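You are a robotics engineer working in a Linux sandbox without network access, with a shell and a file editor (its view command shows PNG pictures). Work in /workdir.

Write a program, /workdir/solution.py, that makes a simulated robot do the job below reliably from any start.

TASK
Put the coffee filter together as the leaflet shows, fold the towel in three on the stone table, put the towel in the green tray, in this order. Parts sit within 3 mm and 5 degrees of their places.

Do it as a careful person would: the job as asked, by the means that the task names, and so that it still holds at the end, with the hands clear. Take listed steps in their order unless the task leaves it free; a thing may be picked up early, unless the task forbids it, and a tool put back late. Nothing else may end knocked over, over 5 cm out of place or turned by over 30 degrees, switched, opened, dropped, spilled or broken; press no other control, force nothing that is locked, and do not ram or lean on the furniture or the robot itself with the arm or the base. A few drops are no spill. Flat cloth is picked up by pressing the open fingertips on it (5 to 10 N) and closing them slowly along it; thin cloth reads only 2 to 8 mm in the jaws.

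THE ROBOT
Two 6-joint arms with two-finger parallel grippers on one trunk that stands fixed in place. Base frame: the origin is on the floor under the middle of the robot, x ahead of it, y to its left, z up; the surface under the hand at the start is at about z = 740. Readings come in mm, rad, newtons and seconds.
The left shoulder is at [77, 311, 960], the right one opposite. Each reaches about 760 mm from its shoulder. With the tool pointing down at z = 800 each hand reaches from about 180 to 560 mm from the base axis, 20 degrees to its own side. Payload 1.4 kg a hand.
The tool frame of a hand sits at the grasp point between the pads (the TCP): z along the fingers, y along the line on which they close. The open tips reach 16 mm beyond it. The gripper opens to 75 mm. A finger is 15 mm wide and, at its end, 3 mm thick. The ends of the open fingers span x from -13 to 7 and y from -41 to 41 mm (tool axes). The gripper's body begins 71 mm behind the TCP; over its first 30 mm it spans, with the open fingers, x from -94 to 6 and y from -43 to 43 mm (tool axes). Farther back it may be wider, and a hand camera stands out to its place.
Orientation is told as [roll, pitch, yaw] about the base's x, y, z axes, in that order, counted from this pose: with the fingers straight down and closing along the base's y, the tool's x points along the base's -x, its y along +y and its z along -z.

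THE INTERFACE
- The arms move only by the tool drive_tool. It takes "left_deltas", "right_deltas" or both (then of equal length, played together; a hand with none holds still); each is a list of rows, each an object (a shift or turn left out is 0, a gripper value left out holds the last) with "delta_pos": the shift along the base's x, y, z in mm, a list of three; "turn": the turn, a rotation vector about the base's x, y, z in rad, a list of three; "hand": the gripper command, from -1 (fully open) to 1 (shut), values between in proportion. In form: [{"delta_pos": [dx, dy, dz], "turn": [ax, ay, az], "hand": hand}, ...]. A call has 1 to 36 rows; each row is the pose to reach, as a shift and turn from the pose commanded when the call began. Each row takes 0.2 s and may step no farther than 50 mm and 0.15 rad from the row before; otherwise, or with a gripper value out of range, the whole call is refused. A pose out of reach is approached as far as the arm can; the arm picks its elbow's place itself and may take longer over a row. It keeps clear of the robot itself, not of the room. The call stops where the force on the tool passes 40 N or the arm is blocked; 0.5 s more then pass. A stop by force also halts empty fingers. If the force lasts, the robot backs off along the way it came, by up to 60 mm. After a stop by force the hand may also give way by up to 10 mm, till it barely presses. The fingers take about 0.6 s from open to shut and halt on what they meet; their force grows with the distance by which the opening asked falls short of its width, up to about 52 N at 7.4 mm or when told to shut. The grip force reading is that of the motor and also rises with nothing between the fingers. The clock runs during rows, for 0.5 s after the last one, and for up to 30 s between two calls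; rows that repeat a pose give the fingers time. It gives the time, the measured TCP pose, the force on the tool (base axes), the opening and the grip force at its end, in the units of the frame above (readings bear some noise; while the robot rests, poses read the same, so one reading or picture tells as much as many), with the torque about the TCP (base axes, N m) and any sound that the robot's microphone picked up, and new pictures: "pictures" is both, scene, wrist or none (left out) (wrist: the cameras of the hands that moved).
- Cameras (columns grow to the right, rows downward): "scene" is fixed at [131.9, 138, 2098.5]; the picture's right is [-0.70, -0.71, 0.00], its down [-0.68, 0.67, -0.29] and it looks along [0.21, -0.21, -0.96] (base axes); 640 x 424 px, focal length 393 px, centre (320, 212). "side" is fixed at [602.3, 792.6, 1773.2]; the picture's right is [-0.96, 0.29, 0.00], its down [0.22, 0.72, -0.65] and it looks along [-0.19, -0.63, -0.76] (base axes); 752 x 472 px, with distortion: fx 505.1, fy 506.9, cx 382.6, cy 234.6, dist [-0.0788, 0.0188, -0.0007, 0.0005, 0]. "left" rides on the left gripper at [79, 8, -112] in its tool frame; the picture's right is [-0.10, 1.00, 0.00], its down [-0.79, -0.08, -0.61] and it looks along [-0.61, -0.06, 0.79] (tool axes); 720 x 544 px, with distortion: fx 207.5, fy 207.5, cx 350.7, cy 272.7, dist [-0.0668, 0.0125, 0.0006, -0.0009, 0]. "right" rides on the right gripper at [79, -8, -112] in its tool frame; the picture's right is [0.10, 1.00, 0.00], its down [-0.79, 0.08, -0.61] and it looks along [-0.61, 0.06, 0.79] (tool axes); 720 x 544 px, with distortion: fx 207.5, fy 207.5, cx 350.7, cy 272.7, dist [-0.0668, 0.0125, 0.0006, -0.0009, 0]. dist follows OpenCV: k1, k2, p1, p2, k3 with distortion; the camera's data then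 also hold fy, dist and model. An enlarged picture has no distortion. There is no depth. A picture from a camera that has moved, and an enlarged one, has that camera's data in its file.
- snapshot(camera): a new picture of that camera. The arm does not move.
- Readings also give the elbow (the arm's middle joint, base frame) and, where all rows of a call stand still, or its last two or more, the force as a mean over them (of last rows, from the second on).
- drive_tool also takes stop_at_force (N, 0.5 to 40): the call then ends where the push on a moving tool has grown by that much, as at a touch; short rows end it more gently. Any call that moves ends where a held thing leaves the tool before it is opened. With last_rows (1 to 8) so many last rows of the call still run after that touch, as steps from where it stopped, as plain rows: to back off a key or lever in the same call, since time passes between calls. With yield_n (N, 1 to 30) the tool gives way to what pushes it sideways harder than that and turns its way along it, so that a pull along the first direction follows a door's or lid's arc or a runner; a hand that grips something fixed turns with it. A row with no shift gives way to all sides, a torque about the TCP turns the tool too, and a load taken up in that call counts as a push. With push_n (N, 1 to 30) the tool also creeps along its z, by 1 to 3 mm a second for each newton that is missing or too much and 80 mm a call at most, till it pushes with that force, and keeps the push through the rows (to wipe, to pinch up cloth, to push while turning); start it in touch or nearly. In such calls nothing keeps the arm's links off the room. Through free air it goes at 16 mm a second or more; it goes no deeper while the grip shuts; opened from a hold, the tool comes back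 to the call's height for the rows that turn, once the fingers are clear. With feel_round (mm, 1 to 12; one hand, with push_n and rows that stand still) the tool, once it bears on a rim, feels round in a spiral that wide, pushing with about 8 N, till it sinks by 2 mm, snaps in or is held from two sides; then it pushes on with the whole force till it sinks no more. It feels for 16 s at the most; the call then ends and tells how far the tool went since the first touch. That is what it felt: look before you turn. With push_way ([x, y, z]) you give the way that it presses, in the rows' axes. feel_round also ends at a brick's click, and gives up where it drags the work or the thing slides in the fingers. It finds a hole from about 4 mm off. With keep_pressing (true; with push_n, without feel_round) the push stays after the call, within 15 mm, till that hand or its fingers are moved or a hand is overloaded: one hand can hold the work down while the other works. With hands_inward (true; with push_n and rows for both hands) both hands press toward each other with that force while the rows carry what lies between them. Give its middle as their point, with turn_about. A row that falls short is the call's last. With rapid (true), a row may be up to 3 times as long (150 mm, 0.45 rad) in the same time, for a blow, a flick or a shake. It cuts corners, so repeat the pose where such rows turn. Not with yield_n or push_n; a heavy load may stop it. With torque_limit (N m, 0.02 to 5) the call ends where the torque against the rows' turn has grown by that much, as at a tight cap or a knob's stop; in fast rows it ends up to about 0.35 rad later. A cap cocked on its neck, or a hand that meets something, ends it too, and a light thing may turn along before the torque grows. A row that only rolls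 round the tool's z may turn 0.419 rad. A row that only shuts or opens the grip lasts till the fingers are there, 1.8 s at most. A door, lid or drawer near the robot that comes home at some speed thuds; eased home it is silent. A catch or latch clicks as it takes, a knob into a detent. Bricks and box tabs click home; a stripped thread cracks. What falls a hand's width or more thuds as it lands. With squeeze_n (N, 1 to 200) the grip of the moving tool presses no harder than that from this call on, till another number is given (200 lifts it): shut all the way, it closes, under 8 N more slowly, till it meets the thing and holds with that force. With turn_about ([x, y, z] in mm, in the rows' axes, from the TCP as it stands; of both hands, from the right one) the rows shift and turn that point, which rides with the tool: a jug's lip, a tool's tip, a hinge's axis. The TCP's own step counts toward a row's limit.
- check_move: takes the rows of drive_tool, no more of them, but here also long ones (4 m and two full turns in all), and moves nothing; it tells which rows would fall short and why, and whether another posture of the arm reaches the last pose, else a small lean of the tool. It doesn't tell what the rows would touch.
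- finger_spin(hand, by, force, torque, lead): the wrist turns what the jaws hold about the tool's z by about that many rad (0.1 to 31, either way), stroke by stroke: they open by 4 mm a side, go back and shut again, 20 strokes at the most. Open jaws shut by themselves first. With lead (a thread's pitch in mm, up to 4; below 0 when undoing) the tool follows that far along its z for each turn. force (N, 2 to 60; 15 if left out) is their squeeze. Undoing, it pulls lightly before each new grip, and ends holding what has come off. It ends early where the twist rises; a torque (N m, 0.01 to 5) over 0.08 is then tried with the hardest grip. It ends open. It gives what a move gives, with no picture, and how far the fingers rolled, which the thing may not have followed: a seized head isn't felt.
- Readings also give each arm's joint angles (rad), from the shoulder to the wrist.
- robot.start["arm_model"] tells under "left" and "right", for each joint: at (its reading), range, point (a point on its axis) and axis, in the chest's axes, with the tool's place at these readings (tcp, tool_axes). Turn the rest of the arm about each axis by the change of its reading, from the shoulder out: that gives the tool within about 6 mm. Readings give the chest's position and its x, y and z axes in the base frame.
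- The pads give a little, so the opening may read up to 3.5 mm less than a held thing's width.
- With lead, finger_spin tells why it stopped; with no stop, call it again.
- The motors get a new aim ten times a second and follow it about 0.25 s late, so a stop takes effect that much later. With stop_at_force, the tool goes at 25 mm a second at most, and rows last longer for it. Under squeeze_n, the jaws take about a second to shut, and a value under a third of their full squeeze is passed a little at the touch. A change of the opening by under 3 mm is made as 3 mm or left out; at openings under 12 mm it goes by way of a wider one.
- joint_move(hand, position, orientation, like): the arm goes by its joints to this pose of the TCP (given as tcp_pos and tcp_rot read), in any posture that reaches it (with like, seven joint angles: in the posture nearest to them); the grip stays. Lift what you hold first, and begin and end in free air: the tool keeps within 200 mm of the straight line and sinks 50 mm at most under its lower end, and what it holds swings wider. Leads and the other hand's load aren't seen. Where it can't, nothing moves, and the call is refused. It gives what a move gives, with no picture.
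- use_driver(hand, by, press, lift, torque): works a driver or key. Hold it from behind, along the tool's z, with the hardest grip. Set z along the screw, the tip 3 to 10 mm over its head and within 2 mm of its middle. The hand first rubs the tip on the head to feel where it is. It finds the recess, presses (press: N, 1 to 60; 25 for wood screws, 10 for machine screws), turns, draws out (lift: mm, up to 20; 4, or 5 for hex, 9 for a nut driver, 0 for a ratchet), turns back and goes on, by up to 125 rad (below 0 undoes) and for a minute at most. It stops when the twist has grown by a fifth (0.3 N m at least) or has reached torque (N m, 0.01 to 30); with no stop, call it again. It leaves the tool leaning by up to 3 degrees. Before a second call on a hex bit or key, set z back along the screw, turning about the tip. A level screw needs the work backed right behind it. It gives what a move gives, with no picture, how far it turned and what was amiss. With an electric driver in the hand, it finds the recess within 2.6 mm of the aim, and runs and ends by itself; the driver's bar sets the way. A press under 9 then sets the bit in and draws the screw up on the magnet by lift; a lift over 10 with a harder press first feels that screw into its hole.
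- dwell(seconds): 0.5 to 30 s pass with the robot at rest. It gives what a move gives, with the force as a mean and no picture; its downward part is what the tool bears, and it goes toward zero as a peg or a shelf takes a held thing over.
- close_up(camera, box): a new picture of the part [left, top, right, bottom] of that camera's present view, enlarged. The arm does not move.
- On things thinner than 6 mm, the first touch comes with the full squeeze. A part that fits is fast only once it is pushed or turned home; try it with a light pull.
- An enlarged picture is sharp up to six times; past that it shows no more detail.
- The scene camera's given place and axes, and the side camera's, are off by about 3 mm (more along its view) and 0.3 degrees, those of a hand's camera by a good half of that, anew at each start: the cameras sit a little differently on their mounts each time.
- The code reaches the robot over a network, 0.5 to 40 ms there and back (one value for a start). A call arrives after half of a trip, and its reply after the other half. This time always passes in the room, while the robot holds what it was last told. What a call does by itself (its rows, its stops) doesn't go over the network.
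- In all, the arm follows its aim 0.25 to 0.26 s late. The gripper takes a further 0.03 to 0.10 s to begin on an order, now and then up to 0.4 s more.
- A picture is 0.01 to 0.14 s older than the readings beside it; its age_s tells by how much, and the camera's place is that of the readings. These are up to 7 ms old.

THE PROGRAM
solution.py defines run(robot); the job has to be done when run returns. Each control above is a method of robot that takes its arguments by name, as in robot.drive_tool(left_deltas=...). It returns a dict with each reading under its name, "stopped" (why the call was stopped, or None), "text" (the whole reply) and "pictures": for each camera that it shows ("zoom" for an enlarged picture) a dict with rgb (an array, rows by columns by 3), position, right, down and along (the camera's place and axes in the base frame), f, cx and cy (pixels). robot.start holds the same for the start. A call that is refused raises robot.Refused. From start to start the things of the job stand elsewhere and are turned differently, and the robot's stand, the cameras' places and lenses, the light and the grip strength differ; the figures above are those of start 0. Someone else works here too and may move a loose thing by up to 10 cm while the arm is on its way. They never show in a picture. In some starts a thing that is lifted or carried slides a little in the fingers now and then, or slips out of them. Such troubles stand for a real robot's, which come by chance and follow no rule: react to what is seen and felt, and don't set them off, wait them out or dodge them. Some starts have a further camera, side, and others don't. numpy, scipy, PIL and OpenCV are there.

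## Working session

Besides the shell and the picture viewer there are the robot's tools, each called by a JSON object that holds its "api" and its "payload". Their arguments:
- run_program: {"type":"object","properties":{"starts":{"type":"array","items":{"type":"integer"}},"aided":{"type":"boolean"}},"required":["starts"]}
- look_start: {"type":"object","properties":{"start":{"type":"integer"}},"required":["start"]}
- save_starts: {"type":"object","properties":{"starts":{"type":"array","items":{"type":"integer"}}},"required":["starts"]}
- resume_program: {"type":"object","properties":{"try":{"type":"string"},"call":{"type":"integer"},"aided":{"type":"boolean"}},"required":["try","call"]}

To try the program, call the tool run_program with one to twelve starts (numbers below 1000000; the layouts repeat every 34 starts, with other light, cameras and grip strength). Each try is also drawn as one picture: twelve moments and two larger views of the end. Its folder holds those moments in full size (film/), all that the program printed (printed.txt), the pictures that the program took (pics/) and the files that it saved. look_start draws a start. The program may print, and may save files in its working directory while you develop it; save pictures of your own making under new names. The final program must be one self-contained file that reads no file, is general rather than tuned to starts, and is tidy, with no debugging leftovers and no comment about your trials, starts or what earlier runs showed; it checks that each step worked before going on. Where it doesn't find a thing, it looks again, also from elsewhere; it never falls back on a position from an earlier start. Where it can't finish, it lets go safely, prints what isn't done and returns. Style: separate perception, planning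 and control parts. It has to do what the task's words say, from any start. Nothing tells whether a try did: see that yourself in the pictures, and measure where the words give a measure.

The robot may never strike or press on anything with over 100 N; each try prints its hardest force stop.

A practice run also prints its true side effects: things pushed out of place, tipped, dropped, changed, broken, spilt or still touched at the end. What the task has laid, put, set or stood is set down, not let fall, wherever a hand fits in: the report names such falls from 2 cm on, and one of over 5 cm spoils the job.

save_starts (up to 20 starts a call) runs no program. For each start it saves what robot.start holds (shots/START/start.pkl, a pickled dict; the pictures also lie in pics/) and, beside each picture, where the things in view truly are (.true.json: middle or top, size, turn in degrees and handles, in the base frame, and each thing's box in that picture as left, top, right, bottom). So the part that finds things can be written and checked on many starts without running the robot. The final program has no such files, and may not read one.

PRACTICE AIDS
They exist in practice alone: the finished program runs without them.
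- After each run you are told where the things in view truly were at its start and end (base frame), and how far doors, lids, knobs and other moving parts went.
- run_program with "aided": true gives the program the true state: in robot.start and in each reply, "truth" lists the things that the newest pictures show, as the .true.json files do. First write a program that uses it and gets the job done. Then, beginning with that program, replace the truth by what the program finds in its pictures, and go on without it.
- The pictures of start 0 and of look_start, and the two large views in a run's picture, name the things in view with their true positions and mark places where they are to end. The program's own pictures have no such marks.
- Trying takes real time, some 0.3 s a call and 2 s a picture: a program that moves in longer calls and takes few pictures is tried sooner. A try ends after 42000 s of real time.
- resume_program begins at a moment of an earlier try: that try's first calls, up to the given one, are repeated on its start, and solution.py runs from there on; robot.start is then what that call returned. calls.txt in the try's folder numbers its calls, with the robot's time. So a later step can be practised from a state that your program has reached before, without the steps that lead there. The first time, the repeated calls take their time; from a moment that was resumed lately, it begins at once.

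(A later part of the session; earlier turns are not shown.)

```bash
cd /workdir/src; cat fb_plan_towel.py fc_plan_tray.py
```

```text
# ======================================================================== planning: the towel

THIRD = TOWEL_LENGTH / 3
CORNER_HANG_Z, HEM_HANG_Z = TABLE_Z + 470, TABLE_Z + TOWEL_LENGTH + 5
NEAR, NARROW, SHORT_SPAN = -2 * THIRD, 195.0, TOWEL_WIDTH + 25
LEANS = (0, 0.5, 0.8)
OTHER = {"left": "right", "right": "left"}


def hang_depth(span):
    """How far the towel hangs from two corners held this far apart."""
    return TOWEL_LENGTH if span < SHORT_SPAN else TOWEL_LENGTH * TOWEL_WIDTH / (span + 45)


class Pinch:
    """A pinch at the towel's outline.

    The inner finger lands on the cloth and stays there; the outer one lands beside the cloth, a little
    lower, and sweeps the edge up against it. A narrow tip is taken between both fingers.
    """

    GAP, BITE, INSET = 8.0, 28.0, 16.0

    def __init__(self, edge, yaw):
        self.edge, self.yaw = edge, yaw
        jaws = left_of(heading(yaw))
        if abs(edge.outward @ jaws) < 0.6:
            self.width, self.roll, self.sweep, self.xy = 62.0, 0.0, np.zeros(2), edge.point - 28 * edge.outward
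        else:
            outer, thick = np.sign(edge.outward @ jaws), edge.layers > 1
            bite = self.BITE if edge.flat else 42.0 if thick else 40.0
            self.width, self.roll = self.GAP + bite, -outer * (0.22 if thick else 0.06)
            self.sweep = -outer * jaws * self.width / 2 * (edge.flat or thick)
            self.xy = edge.point - outer * jaws * (bite - self.GAP) / 2
            if edge.flat:
                self.xy = self.xy - edge.body * (STRIPE_INSET - self.INSET)

    def shifted(self, way):
        other = copy.copy(self)
        other.xy = self.xy + way
        return other

    def again(self):
        """The pinch for another try: farther into flat cloth, else as for an edge of several layers."""
        if self.edge.flat:
            return self.shifted(-6 * self.edge.outward)
        other = Pinch(Edge(self.edge.point, self.edge.outward, layers=2), self.yaw)
        return other.shifted(self.xy - other.xy)

    def at(self, z):
        return stance(self.xy, z, self.yaw, self.roll)

    def way(self):
        return [self.at(z) for z in (TRAVEL_Z, TABLE_Z + 45, TABLE_Z + 8)]


class TowelPlanner:
    """Chooses where to take the towel, and its ways over the lane between the tray and the board."""

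    def __init__(self, room, rig):
        self.room, self.rig, self.arms = room, rig, rig.arms
        self.missed = []
        self.lane = self.find_lane()
        self.tail_lines = {side: self.lane and self.tail_line(side) for side in SIDES}

    def fits(self, ways, step=np.inf, gap=-np.inf):
        route = Route(self.room, self.arms, ways, step)
        return route.lack <= 0 and route.arm_gap > gap and (
            step == np.inf or route.arm_gap > 100 or self.rig.is_clear(route.paths()))

    def hold(self, side, xy, z, yaw, roll=0.0):
        """The stance of a hand that carries cloth. Far to the side of its shoulder it leans, to reach farther."""
        aside = (xy - self.arms[side].kinematics.base) @ left_of(heading(yaw))
        lean = np.clip((aside - np.clip(aside, -330, 330)) / 150, -1, 1) * np.interp(z - TABLE_Z, (0, 1, 400), LEANS)
        return stance(xy, z, yaw, max(lean, roll, key=abs))

    def abreast(self, places, lane=None):
        """Ways of both hands side by side through places (along, aside, z, span)."""
        lane = lane or self.lane
        return {side: [self.hold(side, lane.point(along, aside + arm.sign * span / 2), z, lane.angle)
                       for along, aside, z, span in places] for side, arm in self.arms.items()}

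    def through(self, side, places):
        """A way of one hand through places (xy, z), facing away from its shoulder."""
        return {side: [stance(xy, z, self.arms[side].kinematics.bearing(xy)) for xy, z in places]}

    def first_fit(self, choices, step=np.inf):
        ways = next((ways for ways in choices if self.fits(ways, step)), None)
        if ways is None:
            raise Failure("the hands have no room to lay the towel")
        return ways

    def straight_lanes(self):
        """Strips between the tray and the board, each with its worth."""
        table, tray, board = self.room.table, self.room.tray, self.room.board
        along = np.arange(-2 * THIRD - 20, 21, 20.0)
        for far, aside, turn in itertools.product(range(45, 130, 20), range(-150, 151, 10), (0, -0.08, 0.08)):
            lane = Rect(table.point(far, aside), table.angle + turn, 0, 0)
            points = lane.point(along, 0 * along)
            width = 2 * min(tray.distance(points).min() + 12, board.distance(points).min() - 12)
            if width > TOWEL_WIDTH + 20 and abs(lane.middle[1]) < 260:
                drawback = 0.25 * abs(lane.middle[1]) + 200 * abs(turn) + 0.3 * abs(far - 85)
                yield min(width, 400) - drawback - max(lane.middle[0] - 575, 0), lane

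    def slanting_lanes(self):
        """The same for a robot that stands at a slant to the table: strips with room for the tray beyond them."""
        room, bases = self.room, [arm.kinematics.base for arm in self.arms.values()]
        for angle, *middle in itertools.product(np.arange(0, 0.51, 0.1), range(440, 561, 20), range(-280, 1, 20)):
            lane = Rect(middle, angle, 0, 0)
            towel = Rect(lane.point(10 - THIRD, 0), angle, 2 * THIRD + 20, TOWEL_WIDTH).outline()
            space = min(2 * room.floor_space(towel).min() + 25,
                        room.tray_space(Rect(lane.point(-10, 0), angle + np.pi / 2, *TRAY_SIZE).outline()).min())
            places = (-260, 0, HEM_HANG_Z + 15, 250), (-150, 0, TABLE_Z, TOWEL_WIDTH + 110)
            if space > 0 and self.fits(self.abreast(places, lane)):
                yield min(space, 40) - 0.6 * max(norm(lane.middle - base) for base in bases), lane

    def find_lane(self):
        """The roomiest strip for the towel that both hands reach, or None. Its middle is where the far edge lies."""
        places = (45, 0, HEM_HANG_Z, NARROW), (10, 0, TABLE_Z, NARROW + 40), (-2 * THIRD, 0, TABLE_Z + 1, NARROW)
        for lanes in (self.straight_lanes, self.slanting_lanes):
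            for _, lane in sorted(lanes(), key=by_worth, reverse=True)[:150]:
                if self.fits(self.abreast(places, lane)):
                    return lane
        return None

    def pinches(self, side, edge, exact=False):
        """The pinches that this hand can make at an edge, the best first."""
        arm, found = self.arms[side], []
        bearing = arm.kinematics.bearing(edge.point)
        slants = {0: 0.0} if exact or edge.flat else {0: 0.0, 0.5: 0.5, -0.5: 0.5}
        if edge.flat and not exact:
            slants[0.5 * np.sign(edge.outward @ left_of(edge.body))] = 0.4
        if edge.breadth < 36 and not edge.flat:
            slants = {np.pi / 2: 0.0, np.pi / 2 + 0.4: 0.3, np.pi / 2 - 0.4: 0.3, 0: 0.6}
        for slant, flip in itertools.product(slants, (0, np.pi)):
            pinch = Pinch(edge, bearing + wrap(angle_of(edge.outward) - np.pi / 2 + slant + flip - bearing))
            fingers = pinch.xy + np.outer([-1, 1], left_of(heading(pinch.yaw))) * (pinch.width / 2 + 5)
            astride = np.ptp(np.sign(self.room.tray.distance(fingers))) > 0
            if abs(pinch.yaw - bearing) < 2.0 and self.room.finger_space(fingers).min() > 5 and not astride:
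                route = Route(self.room, self.arms, {side: [pinch.at(TABLE_Z)]}, np.inf)
                if route.lack <= 0:
                    tilt = route.tilts[side][-1]
                    skid = 22 * max(tilt - 0.15, 0) * heading(pinch.yaw)
                    found.append((tilt + slants[slant] + 0.2 * abs(pinch.yaw - bearing), pinch.shifted(-skid)))
        return [pinch for _, pinch in sorted(found, key=by_worth)]

    def pinch_at(self, side, edge, other=None):
        """The best pinch at an edge, or None. With the other hand's stance, one from which both can lift."""
        for pinch in self.pinches(side, edge):
            if self.fits({side: pinch.way()}, 60.0, 30.0) and (other is None or any(
                    map(self.fits, self.gathers({side: pinch.at(TABLE_Z), OTHER[side]: other}, HEM_HANG_Z, 215)))):
                return pinch
        return None

    def first_pinch(self, cloth):
        """The hand and the pinch most likely to take the towel by one corner alone."""
        def worth(choice):
            side, edge = choice
            striped = any(norm(corner.point - edge.point) < 40 for corner in cloth.corners)
            far = norm(edge.point - self.arms[side].kinematics.base)
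            return (edge.flat + 0.4 * striped - edge.breadth / 40 + norm(edge.point - cloth.middle) / 150
                    - max(far - 520, 0) / 200 + 0.2 * (side == "left") - 3 * (self.tail_lines[side] is None)
                    - sum(norm(edge.point - point) < 30 for point in self.missed))

        for side, edge in sorted(itertools.product(SIDES, cloth.tips), key=worth, reverse=True):
            pinch = self.pinch_at(side, edge)
            if pinch:
                return side, pinch
        raise Failure("no hand can take the towel where it lies")

    def hem(self, cloth, sense):
        """A short edge that shows whole and points away from the robot (sense 1) or toward it (-1), or None."""
        return next((hem for hem in cloth.hems
                     if sense * hem.frame.along @ self.lane.along > 0.8 and hem.overhang < 40), None)

    def side_pinches(self, edges, yaw):
        """The pinches that can be made together at the towel's left and right edges, with both hands facing one way."""
        pinches = {side: pinch for side, edge in edges.items() for pinch in self.pinches(side, edge, True)
                   if abs(wrap(pinch.yaw - yaw)) < 0.1}
        ways = {side: pinch.way() + [pinch.shifted(pinch.sweep).at(TABLE_Z)] for side, pinch in pinches.items()}
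        return pinches if ways and self.fits(ways, 60.0) else {}

    def hem_pull(self, side, pinch):
        """The way on which one hand draws a hem by its corner to its place in the lane."""
        goal = self.lane.point(-20, self.arms[side].sign * (TOWEL_WIDTH / 2 - Pinch.BITE))
        return {side: [self.hold(side, goal, TABLE_Z + 14, self.lane.angle)]}

    def gathers(self, stances, z, span):
        """Ways from these stances up and round till the hands stand abreast; they differ in when the hands turn."""
        left, right = (stances[side] for side in SIDES)
        middle, apart = (left + right)[:2] / 2, (left - right)[:2]
        turn = wrap(self.lane.angle + np.pi / 2 - angle_of(apart))
        level = max(left[2], right[2], TABLE_Z + 170)
        shares = (0.0, 0.2, 0.4, 0.6, 0.8, 1.0)
        for aside, *timing in itertools.product((0, -40, 40), *[(1.0, 0.3, 3.0)] * 2):
            ways = {}
            for (side, start), power in zip(stances.items(), timing):
                spread = self.arms[side].sign * unit(apart) * np.clip(NARROW - norm(apart), 0, 30) / 2
                ways[side] = [np.r_[start[:2] + spread, max(start[2], TABLE_Z + 70), start[3:]]]
                for u in shares:
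                    width = max(norm(apart) + u * u * (span - norm(apart)), min(norm(apart) + 30 + 150 * u, NARROW))
                    half = heading(angle_of(apart) + u * turn) * width / 2
                    xy = middle + u * (self.lane.point(-90, aside) - middle) + self.arms[side].sign * half
                    yaw = start[3] + u ** power * (self.lane.angle - start[3])
                    ways[side].append(self.hold(side, xy, level + u * (z - level), yaw, (1 - u) * start[4]))
            yield ways

    def lays(self, span):
        """Ways that lay the towel toward the robot from two holds this far apart."""
        depth = hang_depth(span)
        nears = NEAR + np.arange(-25 * (span < SHORT_SPAN), 61, 28)
        for near, low, aside, far in itertools.product(nears, (40, 100),
                                                       (0, -30, 30, -60, -90, -120), (130, 90, 45, 0)):
            if self.room.table.distance(self.lane.point(near, aside + span / 2)) < 25:
                yield self.abreast([(far, aside, TABLE_Z + depth + 20, span),
                                    (near, aside, TABLE_Z + max(depth - 270, low), span)])

    def forward_lays(self, span):
        """Ways that lay the towel away from the robot by a short edge; first those that leave room for the tray."""
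        def is_cramped(end):
            packet = Rect(self.lane.point(end - 250, 0), self.lane.angle + np.pi / 2, TOWEL_WIDTH, THIRD)
            return self.room.tray_space(tray_dock(packet, self.room).outline()).min() < 17

        lays = [(near, near + length) for length in (360, 330, 300) for near in range(-300, -149, 20)]
        for near, end in sorted(lays, key=lambda lay: is_cramped(lay[1] + 15)):
            yield self.abreast([(near, 0, HEM_HANG_Z + 15, span), (end, 0, TABLE_Z + 110, span)])

    def zigzag(self, hem, span):
        """The ways that fold the towel back to its near hem and forward again, a third each time."""
        frame = Rect(hem.frame.middle, hem.frame.angle + np.pi, 0, 0)
        places = (THIRD + 10, 228), (-5, 105), (35, 85), (80, 42), (THIRD - Pinch.INSET, 12)
        return {side: [self.hold(side, frame.point(along, sign * span / 2), TABLE_Z + height, wrap(frame.angle))
                       for along, height in places] for side, sign in zip(SIDES, (1, -1))}

    def leans(self, stances):
        """Ways in which the hands keep their holds but lean and turn outward, to leave room between them."""
        for leans in itertools.product((0.45, 0.25, 0.0), (-0.45, -0.25, 0.0)):
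            yield {side: [self.hold(side, stances[side][:2], stances[side][2], self.lane.angle + lean, -lean)]
                   for side, lean in zip(SIDES, leans)}

    def lookouts(self, side, xy):
        """Places from which a free hand sees the table round a point."""
        arm = self.arms[side]
        for aside, back in ((40, 0), (80, 20), (120, 50), (160, 90), (200, 130)):
            spot = xy + arm.sign * aside * self.lane.across - back * heading(arm.kinematics.bearing(xy))
            yield self.through(side, [(spot, TRAVEL_Z)])

    def over_stand(self, side, swings):
        """Places over the robot's stand where a hand is swung outward by so much, or inward."""
        arm = self.arms[side]
        return (self.through(side, [(arm.kinematics.base + 135 * heading(arm.sign * swing), TABLE_Z + 280)])
                for swing in swings)

    def tail_line(self, side):
        """Where one hand can let the towel hang and where to it then draws it, away from the other hand; or None."""
        arm, lines = self.arms[side], []
        for along, aside, angle in itertools.product(range(-160, 41, 40), range(-150, 61, 30), np.arange(1.4, 3, 0.25)):
            first = self.lane.point(along, arm.sign * aside)
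            last = first + 285 * heading(self.lane.angle + arm.sign * angle)
            points = np.linspace(first, last, 7)
            space = min(self.room.floor_space(points[:5]).min() + 20, self.room.post_space(points).min() - 50,
                        -self.room.table.distance(last) - 10)
            reach = max(norm(first - self.arms[OTHER[side]].kinematics.base), norm(first - arm.kinematics.base) - 90)
            if space > 0:
                lines.append((2 * min(space, 100) - max(reach - 470, 0) - 20 * abs(angle - 2.1), first, last))
        for _, first, last in sorted(lines, key=by_worth, reverse=True)[:80]:
            if self.fits(self.through(side, [(first, CORNER_HANG_Z), (last, TABLE_Z + 250), (last, TABLE_Z + 30)])):
                return first, last
        return None

    def next_pinch(self, cloth, stances, ages):
        """With the towel laid out from both hands: the hand that is to take a new corner and its pinch, or None.

        Best is a corner of the upper layer that shares a short edge with the one in the other hand.
        A hold that has come to nothing several times may be on several layers, and is given up.
        """
        def worth(choice):
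            side, edge = choice
            way = stances[OTHER[side]][:2] - edge.point
            partners = unit(way) @ edge.outward < -0.85 and abs(norm(way) - TOWEL_WIDTH + 50) < 70
            return partners + edge.corner + 2 * uncovered[edge] + 0.1 * ages[side] + norm(way) / 800

        uncovered = {edge: cloth.uncovered(edge) for edge in cloth.corners
                     if min(norm(edge.point - hold[:2]) for hold in stances.values()) > 100}
        sides = [side for side in SIDES if ages[OTHER[side]] < max(3, ages[side] + 1)]
        for side, edge in sorted(itertools.product(sides, uncovered), key=worth, reverse=True):
            pinch = self.pinch_at(side, edge, stances[OTHER[side]])
            if pinch:
                return side, pinch
        return None

    def packet(self, cloth):
        """The rectangle of the folded towel, with its length pointing left and its width toward the robot."""
        box = cloth.box()
        return Rect(box.middle, self.lane.angle + np.pi / 2 + wrap(box.angle - self.lane.angle - np.pi / 2, np.pi),
                    box.length, box.width)

    @staticmethod
    def grip_inset(cloth, packet):
        """How far in from the far side of the folded towel the fingers cover both the lower fold and the upper hem."""
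        stripe = max(cloth.stripes, key=lambda stripe: stripe.length)
        hem = packet.width / 2 + packet.local(stripe.middle)[1] - STRIPE_INSET
        fold = 0 if hem > 6 else max(1.2 * (packet.width - THIRD - 2), 0)
        return max(fold + 15, hem + 9)

    def draw_in(self, packet, inset, inward):
        """The pinches at the far corners of the folded towel, and the ways that draw it over the rim into the tray.

        The bottom layer hangs on the fold that is held, and nothing leaves the ground by more than the rim needs.
        """
        tray = self.room.tray
        tray = Rect(tray.middle, packet.angle + wrap(tray.angle - packet.angle, np.pi), *TRAY_SIZE)
        edges = {side: Edge(packet.point(arm.sign * (packet.length / 2 - inward), inset - packet.width / 2),
                            arm.sign * packet.along, layers=3) for side, arm in self.arms.items()}
        pinches, ways = self.side_pinches(edges, packet.angle - np.pi / 2), {}
        for side, pinch in pinches.items():
            first = pinch.xy + pinch.sweep + 8 * edges[side].outward
            last = tray.point(packet.local(first)[0], packet.local(edges[side].point)[1] - 4)
            ways[side] = [self.hold(side, first + u * (last - first), TABLE_Z + height, pinch.yaw, (1 - u) * pinch.roll)
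                          for u, height in ((0.04, 40), (0.25, 54), (0.75, 48), (1.0, 16))]
        return pinches, ways


# ======================================================================== planning: the tray and the board

TRAY_GAP = 28.0


def tray_dock(packet, room):
    """The tray's place beyond the folded towel, nearer to it or shifted sideways as far as the room asks."""
    docks = [Rect(packet.point(-aside, -(packet.width + TRAY_SIZE[1]) / 2 - gap), packet.angle, *TRAY_SIZE)
             for aside in (*range(0, 81, 10), -15, -30, -45) for gap in (TRAY_GAP, TRAY_GAP - 8)]
    return max(docks, key=lambda dock: min(room.tray_space(dock.outline()).min(), 18))


class TrayErrand:
    """The tray's trip round the folded towel to just beyond it, and home again.

    Only there do both hands reach it. The right hand slides it by its left rim, which comes to face the towel.
    Where the passage is too narrow for that, it carries the tray over the towel. While the towel is folded anew,
    the tray waits at an outpost: its home, unless that is under the robot's platform.
    """

    DETOURS = np.mgrid[-300:301:20, -300:301:20].reshape(2, -1).T
    LIFT = 36.0

    def __init__(self, tray, packet, table):
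        self.home = Rect(tray.middle, table.angle + wrap(tray.angle - table.angle, np.pi), *TRAY_SIZE)
        self.half_turned = (self.home.angle + packet.angle) / 2
        hidden = platform_space(self.home.middle) < 100
        self.outpost = Rect(self.home.point(170 * hidden, 0), self.home.angle, *TRAY_SIZE)

    @staticmethod
    def space(room, middles, angle, towel, carried):
        """The room round the tray at these places. A tray that is carried may be over the towel, off the platform."""
        tray = Rect((0, 0), angle, *TRAY_SIZE)
        outlines = middles[:, None] + tray.outline()
        beside = np.inf
        if towel:
            beside = np.c_[towel.distance(outlines), tray.distance(towel.corners() - middles[:, None])].min(axis=1) - 8
        if carried:
            beside = np.maximum(beside - 40, platform_space(outlines).min(axis=1))
        return np.minimum(room.tray_space(outlines).min(axis=1), beside)

    def course(self, room, goal, towel, carried):
        """Places that lead the tray to a goal by a short and roomy way while it turns evenly, and the least room."""
        start = np.r_[room.tray.middle, self.half_turned + wrap(room.tray.angle - self.half_turned, np.pi)]
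        line = np.linspace(start, np.r_[goal.middle, goal.angle], 5 + int(5 * abs(goal.angle - start[2])))
        spaces = np.array([self.space(room, place[:2] + self.DETOURS, place[2], towel, carried) for place in line])
        costs = 8.0 * np.maximum(30 - spaces, 0) ** 2
        costs[[0, -1]] = np.where(self.DETOURS.any(axis=1), np.inf, 0)
        chosen = cheapest_chain(costs, np.sum((self.DETOURS[:, None] - self.DETOURS) ** 2, axis=-1))
        return ([Rect(place[:2] + detour, place[2], *TRAY_SIZE) for place, detour in zip(line, self.DETOURS[chosen])],
                spaces[np.arange(len(line)), chosen][2:-1].min())

    def ways(self, course, carried):
        """The hand's stances along a course for several grips on the rim, each with the grip's lever."""
        steps = [(place, 0.0) for place in course]
        if carried:
            free = list(itertools.takewhile(lambda place: platform_space(place.outline()).min() > 8, course[::-1]))
            steps[len(course) - len(free) + 1:-1] = [(place, self.LIFT) for place in free[::-1]]
        for grip in range(-120, 121, 40):
            yield abs(grip), [stance(place.point(grip, TRAY_SIZE[1] / 2 - 1.5), TRAY_FLOOR_Z + 6 + lift, place.angle)
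                              for place, lift in steps]

    def move(self, planner, goal, towel):
        """The way and the steady tilt of the hand that takes the tray to a goal, past the towel if given; or None."""
        for carried, margin in ((False, 6), (True, 0)):
            (course, space), moves = self.course(planner.room, goal, towel, carried), []
            for lever, way in self.ways(course, carried) if space > margin else ():
                tilts = Route(planner.room, planner.arms, {"right": way}, np.inf).tilts["right"]
                tilt = tilts[abs(tilts - 0.1).argmax()]
                moves.append((abs(tilt) + lever / 300, way, tilt))
            for _, way, tilt in sorted(moves, key=by_worth):
                if planner.fits({"right": [at_height(way[0], TRAVEL_Z)] + way}, 60.0):
                    return way, tilt
        return None


def board_strokes(room, arms, goal):
    """Strokes (hand, first and last stance) with which fingertips push the board sideways to a goal.

    The right hand guides it with both fingers; where that cannot get behind it, the left one nudges it with one.
    Both aim at its weight, which the stack draws toward the near end, and the single finger also steers it.
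    """
    board, goal = (Rect(place.middle, room.table.angle + wrap(place.angle - room.table.angle, np.pi), *BOARD_SIZE)
                   for place in (room.board, goal))
    way, half = goal.middle - board.middle, BOARD_SIZE[1] / 2
    sense, stack = np.sign(way @ board.across), board.local(room.posts[0])[0]
    for gap in (85, 100, 115, 130):
        first, last = (stance(place.point(stack + gap, -sense * (half + play)), TABLE_Z, place.angle + np.pi / 2)
                       for place, play in ((board, 22), (goal, 6)))
        if norm(first[:2] - arms["right"].kinematics.base) < 622:
            yield "right", first, last
    aim = 0.3 * stack - half * unit(way) @ board.along + 300 * (board.angle - goal.angle)
    for along in sorted(range(-110, 41, 10), key=lambda along: abs(along - aim)):
        finger = board.point(along, half + 10) - 16 * unit(way)
        yaw = arms["left"].kinematics.bearing(finger)
        first = stance(finger + 41 * left_of(heading(yaw)), TABLE_Z, yaw)
        if sense < 0 and along > aim - 170:
            yield "left", first, first + stance(min(norm(way) + 18, 90) * unit(way), 0, 0)


def board_stroke(room, arms, goal):
    """The first such stroke that has room, with the hand's steady tilt; or None. The stack goes along with it."""
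    for side, first, last in board_strokes(room, arms, goal):
        ends = Route(room, arms, {side: [first]}, np.inf), Route(room.bare(), arms, {side: [last]}, np.inf)
        if all(route.lack <= 0 for route in ends):
            return side, first, last, max(route.tilts[side][0] for route in ends)
    return None


def board_aside(room):
    """Where the board leaves room for the work of both hands, and the left one can still fetch it back."""
    axes = np.array([room.table.along, room.table.across])
    shift = np.clip([400, 495] - axes @ room.board.middle, [-75, 0], [0, 230])
    return Rect(room.board.middle + shift @ axes, room.board.angle, *BOARD_SIZE)


def lies_at(place, goal, tolerance):
    """Whether a rectangle stands within so many mm of another all round."""
    return goal.distance(place.corners()).max() < tolerance
```

```bash
cd /workdir/src; cat k_cloth.py; cat m_towel_job.py | head -200
```

```text
# ======================================================================== control: cloth

class ClothHands:
    """Pinching and carrying cloth."""

    WIDE, EMPTY, FULL_PINCH = 45.0, 0.55, 1.15

    def __init__(self, bench):
        self.bench, self.rig, self.arms = bench, bench.rig, bench.rig.arms

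    def tip(self, side):
        position, axes = self.arms[side].pose
        return position + axes @ FINGERTIP

    def stance(self, side):
        roll, _, yaw = angles_of(self.arms[side].aim[1])
        return stance(self.tip(side), self.tip(side)[2], yaw, roll)

    def raised(self, side, z):
        """The hand's stance, at this height if that is higher."""
        return at_height(self.stance(side), max(self.tip(side)[2], z))

    def span(self):
        return norm(self.tip("left") - self.tip("right"))

    def tension(self):
        """The pull between the hands, as the swing joints feel it, which have the least friction."""
        swings = {side: left_of(heading(arm.kinematics.bearing(self.tip(side)))) for side, arm in self.arms.items()}
        shares = np.array([swings[side] @ unit(self.tip(OTHER[side]) - self.tip(side))[:2] for side in SIDES])
        return shares @ [swings[side] @ self.arms[side].force[:2] for side in SIDES] / (shares @ shares)

    def holding(self, sides=SIDES):
        return [side for side in sides if self.EMPTY < self.arms[side].opening < 28]

    def carry(self, ways, step=40.0, openings=None, best_tilt=0.1, **options):
        """Follow the ways, also after the cloth has slipped; tells whether the hands got to the ends."""
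        route = Route(self.bench.room, self.arms, ways, step, best_tilt)
        if route.lack > Route.MARGIN:
            raise Failure("there is no clear way for the hands")
        paths = route.paths(openings)
        for _ in range(4):
            if self.rig.play(paths, **options):
                return True
            if self.rig.stopped or not self.rig.cut_short:
                break
            gaps = sum(np.linalg.norm([p for p, _, _ in path] - self.arms[side].pose[0], axis=1)
                       for side, path in paths.items())
            paths = {side: path[int(gaps.argmin()):] for side, path in paths.items()}
        return False

    def press(self, widths, shifts, squeeze):
        """Press the fingertips down while the fingers go through these openings."""
        for _ in range(4):
            self.rig.stand(widths, shifts, push_n=7.0, push_way=[0, 0, -1], squeeze_n=squeeze)
            if not self.rig.cut_short:
                break
            widths, shifts = {side: [0.0, 0.0] for side in widths}, None

    def close(self, pinches):
        """Close the fingers slowly along the cloth, and harder where it has not yet folded up between them."""
        self.rig.settle({side: self.arms[side].aim for side in pinches}, 2.0, 1)
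        shares = np.r_[np.zeros(8), np.linspace(0, 1, 8)]
        self.press({side: pinch.width * (1 - shares) for side, pinch in pinches.items()},
                   {side: np.outer(np.r_[shares[1:], 1], at(pinch.sweep, 0)) for side, pinch in pinches.items()}, 15.0)
        stiff = [side for side, pinch in pinches.items() if self.arms[side].opening > 8 or pinch.edge.layers > 1]
        if stiff:
            self.press({side: [0.0] * 2 for side in stiff}, None, 32.0)

    def pinch(self, pinches):
        """Make the pinches; gives the hands that then hold cloth."""
        if not self.carry({side: pinch.way() for side, pinch in pinches.items()}, (45.0, 40.0, 14.0),
                          {side: pinch.width for side, pinch in pinches.items()}):
            self.rig.stand({side: [self.WIDE] for side in pinches})
            return []
        self.close(pinches)
        return [side for side in self.holding(pinches) if self.arms[side].opening > self.FULL_PINCH]

    def open_empty(self):
        """Open the hands that are shut on nothing, or on too little to be felt."""
        sides = [side for side in SIDES if self.arms[side].opening <= self.EMPTY]
        if sides:
            self.rig.stand({side: [self.WIDE] * 2 for side in sides})

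    def wipe(self, side, outward, floor, places):
        """Loosen a grip and go through places (outward, height), as far out as there is room."""
        here = self.stance(side)
        space = self.bench.room.finger_space(here[:2] + np.outer(np.arange(12, 58), outward))
        reach = np.argmax(np.r_[space, -1] < 0)
        self.rig.stand({side: [max(self.arms[side].opening + 8, 14.0)] * 2})
        self.carry({side: [stance(here[:2] + min(out, reach) * outward, floor + height, *here[3:])
                           for out, height in places]}, 14.0)

    def smooth_out(self, floor=TABLE_Z):
        """Let go of the cloth's side edges and unroll them, each while the other hand holds the cloth in place."""
        leftward, stroke = unit((self.tip("left") - self.tip("right"))[:2]), [(4, 7), (38, 7), (45, 38)]
        self.wipe("left", leftward, floor, stroke + [(-8, 42), (-8, 10)])
        self.rig.stand({"left": [None] * 4}, push_n=4.0, push_way=[0, 0, -1], keep_pressing=True)
        self.wipe("right", -leftward, floor, stroke)
        self.let_go(SIDES, 22.0)

    def slide(self, way, tilt):
        """Take the tray by its rim with the right hand and lead it along a way; tells whether it came along."""
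        arm, width = self.arms["right"], 20.0
        approach = [at_height(way[0], z) for z in (TRAVEL_Z, TRAY_RIM_Z + 12)]
        self.carry({"right": approach}, (45.0, 35.0), {"right": width}, tilt)
        self.rig.settle({"right": arm.aim}, 1.5, 2)
        try:
            if not self.carry({"right": way[:1]}, 10.0, best_tilt=tilt, stop_at_force=14.0):
                return False
            self.rig.stand({"right": [0.0] * 2}, squeeze_n=50.0)
            eased = {"right": [at_height(place, place[2] + 2) for place in way]}
            return bool(self.holding(["right"]) and self.carry(eased, 25.0, best_tilt=tilt) and self.holding(["right"]))
        finally:
            self.let_go(["right"], width)

    def shove(self, side, first, last, tilt):
        """Feel for the table with a hand's open fingertips and lead them just over it from one stance to another."""
        self.carry({side: [at_height(first, z) for z in (TRAVEL_Z, BOARD_Z + 40, BOARD_Z + 8)]},
                   (45.0, 40.0, 14.0), {side: FULL_OPENING}, tilt)
        self.rig.settle({side: self.arms[side].aim}, 1.5, 2)
        self.rig.stand({side: [None] * 10}, push_n=3.0, push_way=[0, 0, -1])
        z = self.tip(side)[2] + 3
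        places = np.linspace(at_height(first, z), at_height(last, z), 2 + int(norm(last - first) / 25))
        on_table = abs(z - TABLE_Z - 3 - 8 * np.sin(tilt)) < (5 if side == "left" else 12)
        for place in places if on_table else ():
            if not self.rig.play(Route(self.bench.room.bare(), self.arms, {side: [place]}, 6.0, tilt).paths()):
                break
            self.rig.nudge(side, FINGERTIP, at(self.tip(side), z), 0.8, 2)
        self.rig.shift(side, at(-10 * unit((last - first)[:2]), 10))
        self.rig.shift(side, (TRAVEL_Z - self.tip(side)[2]) * UP)

    def let_go(self, sides, width=WIDE):
        """Open the fingers so far, draw them up and open them wide."""
        self.rig.stand({side: [width] * 2 for side in sides})
        ways = {side: [self.raised(side, z) for z in (self.tip(side)[2] + 25, TRAVEL_Z)] for side in sides}
        self.rig.play(Route(self.bench.room, self.arms, ways, (15.0, 45.0)).paths())
        if width < self.WIDE:
            self.rig.stand({side: [self.WIDE] * 2 for side in sides})


# ======================================================================== the job: the towel

class TowelJob:
    """Open the towel, fold it in three and lay it in the tray.

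    The towel is opened by going from hold to hold. Hung from one hand, its lowest point is a corner;
    laid from two corners, it shows the others; laid from the corners of a short edge, it lies flat.
    """

    PATIENCE = 4500.0

    def __init__(self, bench):
        self.bench, self.rig = bench, bench.rig
        self.hands = ClothHands(bench)
        self.planner = TowelPlanner(bench.room, self.rig)
        self.span, self.ages = NARROW, dict.fromkeys(SIDES, 0)
        self.by_hem, self.folded, self.refusals = False, False, 0
        self.home = self.tray_rest = bench.slab("tray")
        self.errand, self.views_in_tray, self.board_home = None, [], None
        self.tray_steps = self.thin_grips = self.wedged_grips = 0

    def make_room(self):
        """Push the board aside if it lies where both hands have to work."""
        if not self.planner.lane:
            self.board_home = self.bench.slab("board")
            self.shove_board(board_aside(self.bench.room))
            self.planner = TowelPlanner(self.bench.room, self.rig)
        if not self.planner.lane:
            raise Failure("there is no free place on the table that both hands reach")

    def return_board(self):
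        if self.board_home and not self.shove_board(self.board_home):
            raise Failure("the hands do not get it there")

    def run(self):
        self.make_room()
        troubles = 0
        while self.rig.time < self.PATIENCE:
            self.hands.open_empty()
            held = self.hands.holding()
            try:
                if (self.from_table, self.from_one_hand, self.from_both_hands)[len(held)]():
                    return
            except Failure:
                self.put_down()
                troubles += 1
                if troubles > 12:
                    raise
        self.put_down()
        raise Failure("the towel does not come to lie right")

    def plan_anew(self):
        planner = TowelPlanner(self.bench.room, self.rig)
        if planner.lane:
            self.planner = planner

    # ---- looking

    def off_limits(self, xy):
        room = self.bench.room
        return (room.table.distance(xy) > 40) | (room.board.distance(xy) < 4)

    def look(self, camera, middle, half):
        """The cloth round a place, in an enlarged picture."""
        view = self.rig.close_up(camera, at(middle + half * heading(np.arange(16) * np.pi / 8), TABLE_Z))
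        arms = [arm for side, arm in self.rig.arms.items() if side != camera]
        return Cloth(view, middle, half, self.bench.table_colours[camera], self.off_limits,
                     lambda xy: behind_robot(arms, view.position, xy))

    def overviews(self):
        """Pictures of the table: from the scene camera with the hands parked, then from each hand."""
        self.bench.park()
        view = self.rig.picture("scene")
        if self.bench.find_again(view) and not self.errand:
            self.plan_anew()
        self.planner.room = self.bench.room
        yield "scene", view
        for side in SIDES:
            self.go(self.planner.lookouts(side, self.planner.lane.point(-THIRD, 0)), 45.0, best_tilt=0.35)
            yield side, self.rig.picture(side)
            self.bench.park([side])

    def survey(self):
        """The whole towel, wherever it lies."""
        for camera, view in self.overviews():
            place = find_towel(view, self.bench.table.middle, self.bench.table_colours[camera], self.off_limits)
            cloth = place and self.look(camera, place[0], max(place[1], 110) + 65)
            if cloth and (cloth.tips or self.folded and self.views_in_tray):
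                return self.look_again(cloth) if camera == "scene" and not cloth.is_whole() else cloth
        raise Failure("the towel is not to be seen")

    def look_again(self, cloth):
        """A fuller view of a towel that an arm or a shelf hides in part from the scene camera."""
        side, middle = min(SIDES, key=lambda side: norm(self.hands.tip(side)[:2] - cloth.middle)), cloth.middle
        outward = self.rig.arms[side].sign * self.rig.arms[side].kinematics.bearing(middle) > 0.9
        self.go(self.planner.over_stand(side, (-0.7, -0.3) if outward else (1.4, 1.1, 0.8, 0.25)), best_tilt=0.35)
        views = [cloth, self.look("scene", middle, 260.0)]
        if self.folded and not views[-1].is_whole() and not any(view.is_whole() for view in self.views_in_tray):
            self.go(self.planner.lookouts(side, middle), 45.0, openings={side: FULL_OPENING}, best_tilt=0.35)
            views.append(self.look(side, middle, 230.0))
        self.bench.park()
        return max(views[::-1], key=lambda view: view.area * bool(view.tips))

    def hanging_length(self, side):
        """How far the towel hangs from one hand, as the other one sees it."""
        other, tip = self.rig.arms[OTHER[side]], self.hands.tip(side)
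        if other.sign * other.kinematics.bearing(tip) < -0.85:
            self.go(self.planner.over_stand(other.side, (-0.7, -0.4, 0.0)), best_tilt=0.35)
        self.rig.stand({other.side: [0.0]})
        view = self.rig.close_up(other.side, around(tip - [0, 0, 300], 190))
        return float(np.clip(hang_length(view, tip, self.bench.table_colours[other.side]) - 20, 200, 430))

    def accepts(self, flaw):
        """Whether a flaw of so many mm will do. Each refusal makes the next verdict a little milder."""
        good = flaw < 14 + 6 * self.refusals
        self.refusals += not good
        return good

    def is_neat(self, cloth):
        """Whether the folded towel will do. A fresh fold must leave a margin for its way into the tray."""
        flaw = cloth.fold_flaw()
        return flaw < 32 and (self.tray_steps > 0 or self.accepts(flaw - 6))

    # ---- handling

    def go(self, choices, step=40.0, **options):
        """Follow the first of these ways that is clear."""
        self.hands.carry(self.planner.first_fit(choices, step), step, **options)

    def take(self, pinches):
        """Pinch, trying a hand that misses once more; lets go of all if one stays empty."""
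        held = self.hands.pinch(pinches)
        missed = {side: pinch.again() for side, pinch in pinches.items() if side not in held}
        if missed:
            self.hands.let_go(missed)
            held += self.hands.pinch(missed)
        for side, pinch in pinches.items():
            self.ages[side] = 0
            if side not in held:
                self.planner.missed.append(pinch.edge.point)
        if len(held) < len(pinches):
            self.hands.let_go(pinches)
        self.span, self.by_hem = NARROW, False
        return len(held) == len(pinches)

    def both_hold(self):
        return len(self.hands.holding()) == 2

    def put_down(self):
        """Lower what the hands still hold to the table and let go."""
        sides = self.hands.holding()
        if sides:
            middle = np.mean([self.hands.tip(side)[:2] for side in sides], axis=0)
            ways = ({side: [self.hands.stance(side) * [1, 1, 0, 1, 1]
                            + stance(share * (self.planner.lane.point(-130, 0) - middle), TABLE_Z + height, 0)]
                     for side in sides} for height in (25, 70, 140) for share in (1.0, 0.6, 0.3, 0.0))
            way = next((way for way in ways if self.planner.fits(way, 40.0)), None)
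            if way:
                self.hands.carry(way)
            self.hands.let_go(sides)

    def lift(self):
        """Lift the towel with both hands till it hangs; tells whether both still hold it."""
        stances = {side: self.hands.stance(side) for side in SIDES}
        self.go(self.planner.gathers(stances, TABLE_Z + hang_depth(self.span) + 25, max(self.span - 20, NARROW)))
        return self.both_hold()

    def stretch(self, step, most):
        """Draw the hanging towel taut; tells whether both hands still hold it."""
        planner, hands = self.planner, self.hands
        along, aside = planner.lane.local(hands.tip("left") / 2 + hands.tip("right") / 2)
        for span in np.arange(self.span, most, step):
            way = planner.abreast([(along, aside, TABLE_Z + hang_depth(self.span) + 25, span)])
            if not self.both_hold() or not planner.fits(way):
                break
            hands.carry(way)
            if hands.tension() > 3.2:
                break
        self.span = max(hands.span() - 5, NARROW)
        return self.both_hold()

    def lay(self):
        spans = np.arange(self.span - 18 * (self.span > SHORT_SPAN), NARROW - 1, -50)[:3]
        self.go(itertools.chain(*map(self.planner.lays, spans)))
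        self.ages = {side: 0 if self.span > TOWEL_LENGTH + 10 else age + 1 for side, age in self.ages.items()}
        return self.both_hold()

    def turn_back(self):
        """Turn the end that hangs from the hands back on to the towel and let go."""
        lane, hold, hands = self.planner.lane, self.planner.hold, self.hands
        end = -THIRD - Pinch.INSET - 12
        hands.carry({side: [hold(side, lane.point(along, lane.local(hands.tip(side))[1]), TABLE_Z + height, lane.angle)
                            for along, height in ((end - 65, 85), (end - 35, 42), (end, 12))] for side in SIDES}, 30.0)
        hands.smooth_out()

    def fold(self):
        """Lay the towel away from the robot and, if its near edge lies well, fold it; tells whether it has."""
        planner, hands = self.planner, self.hands
```

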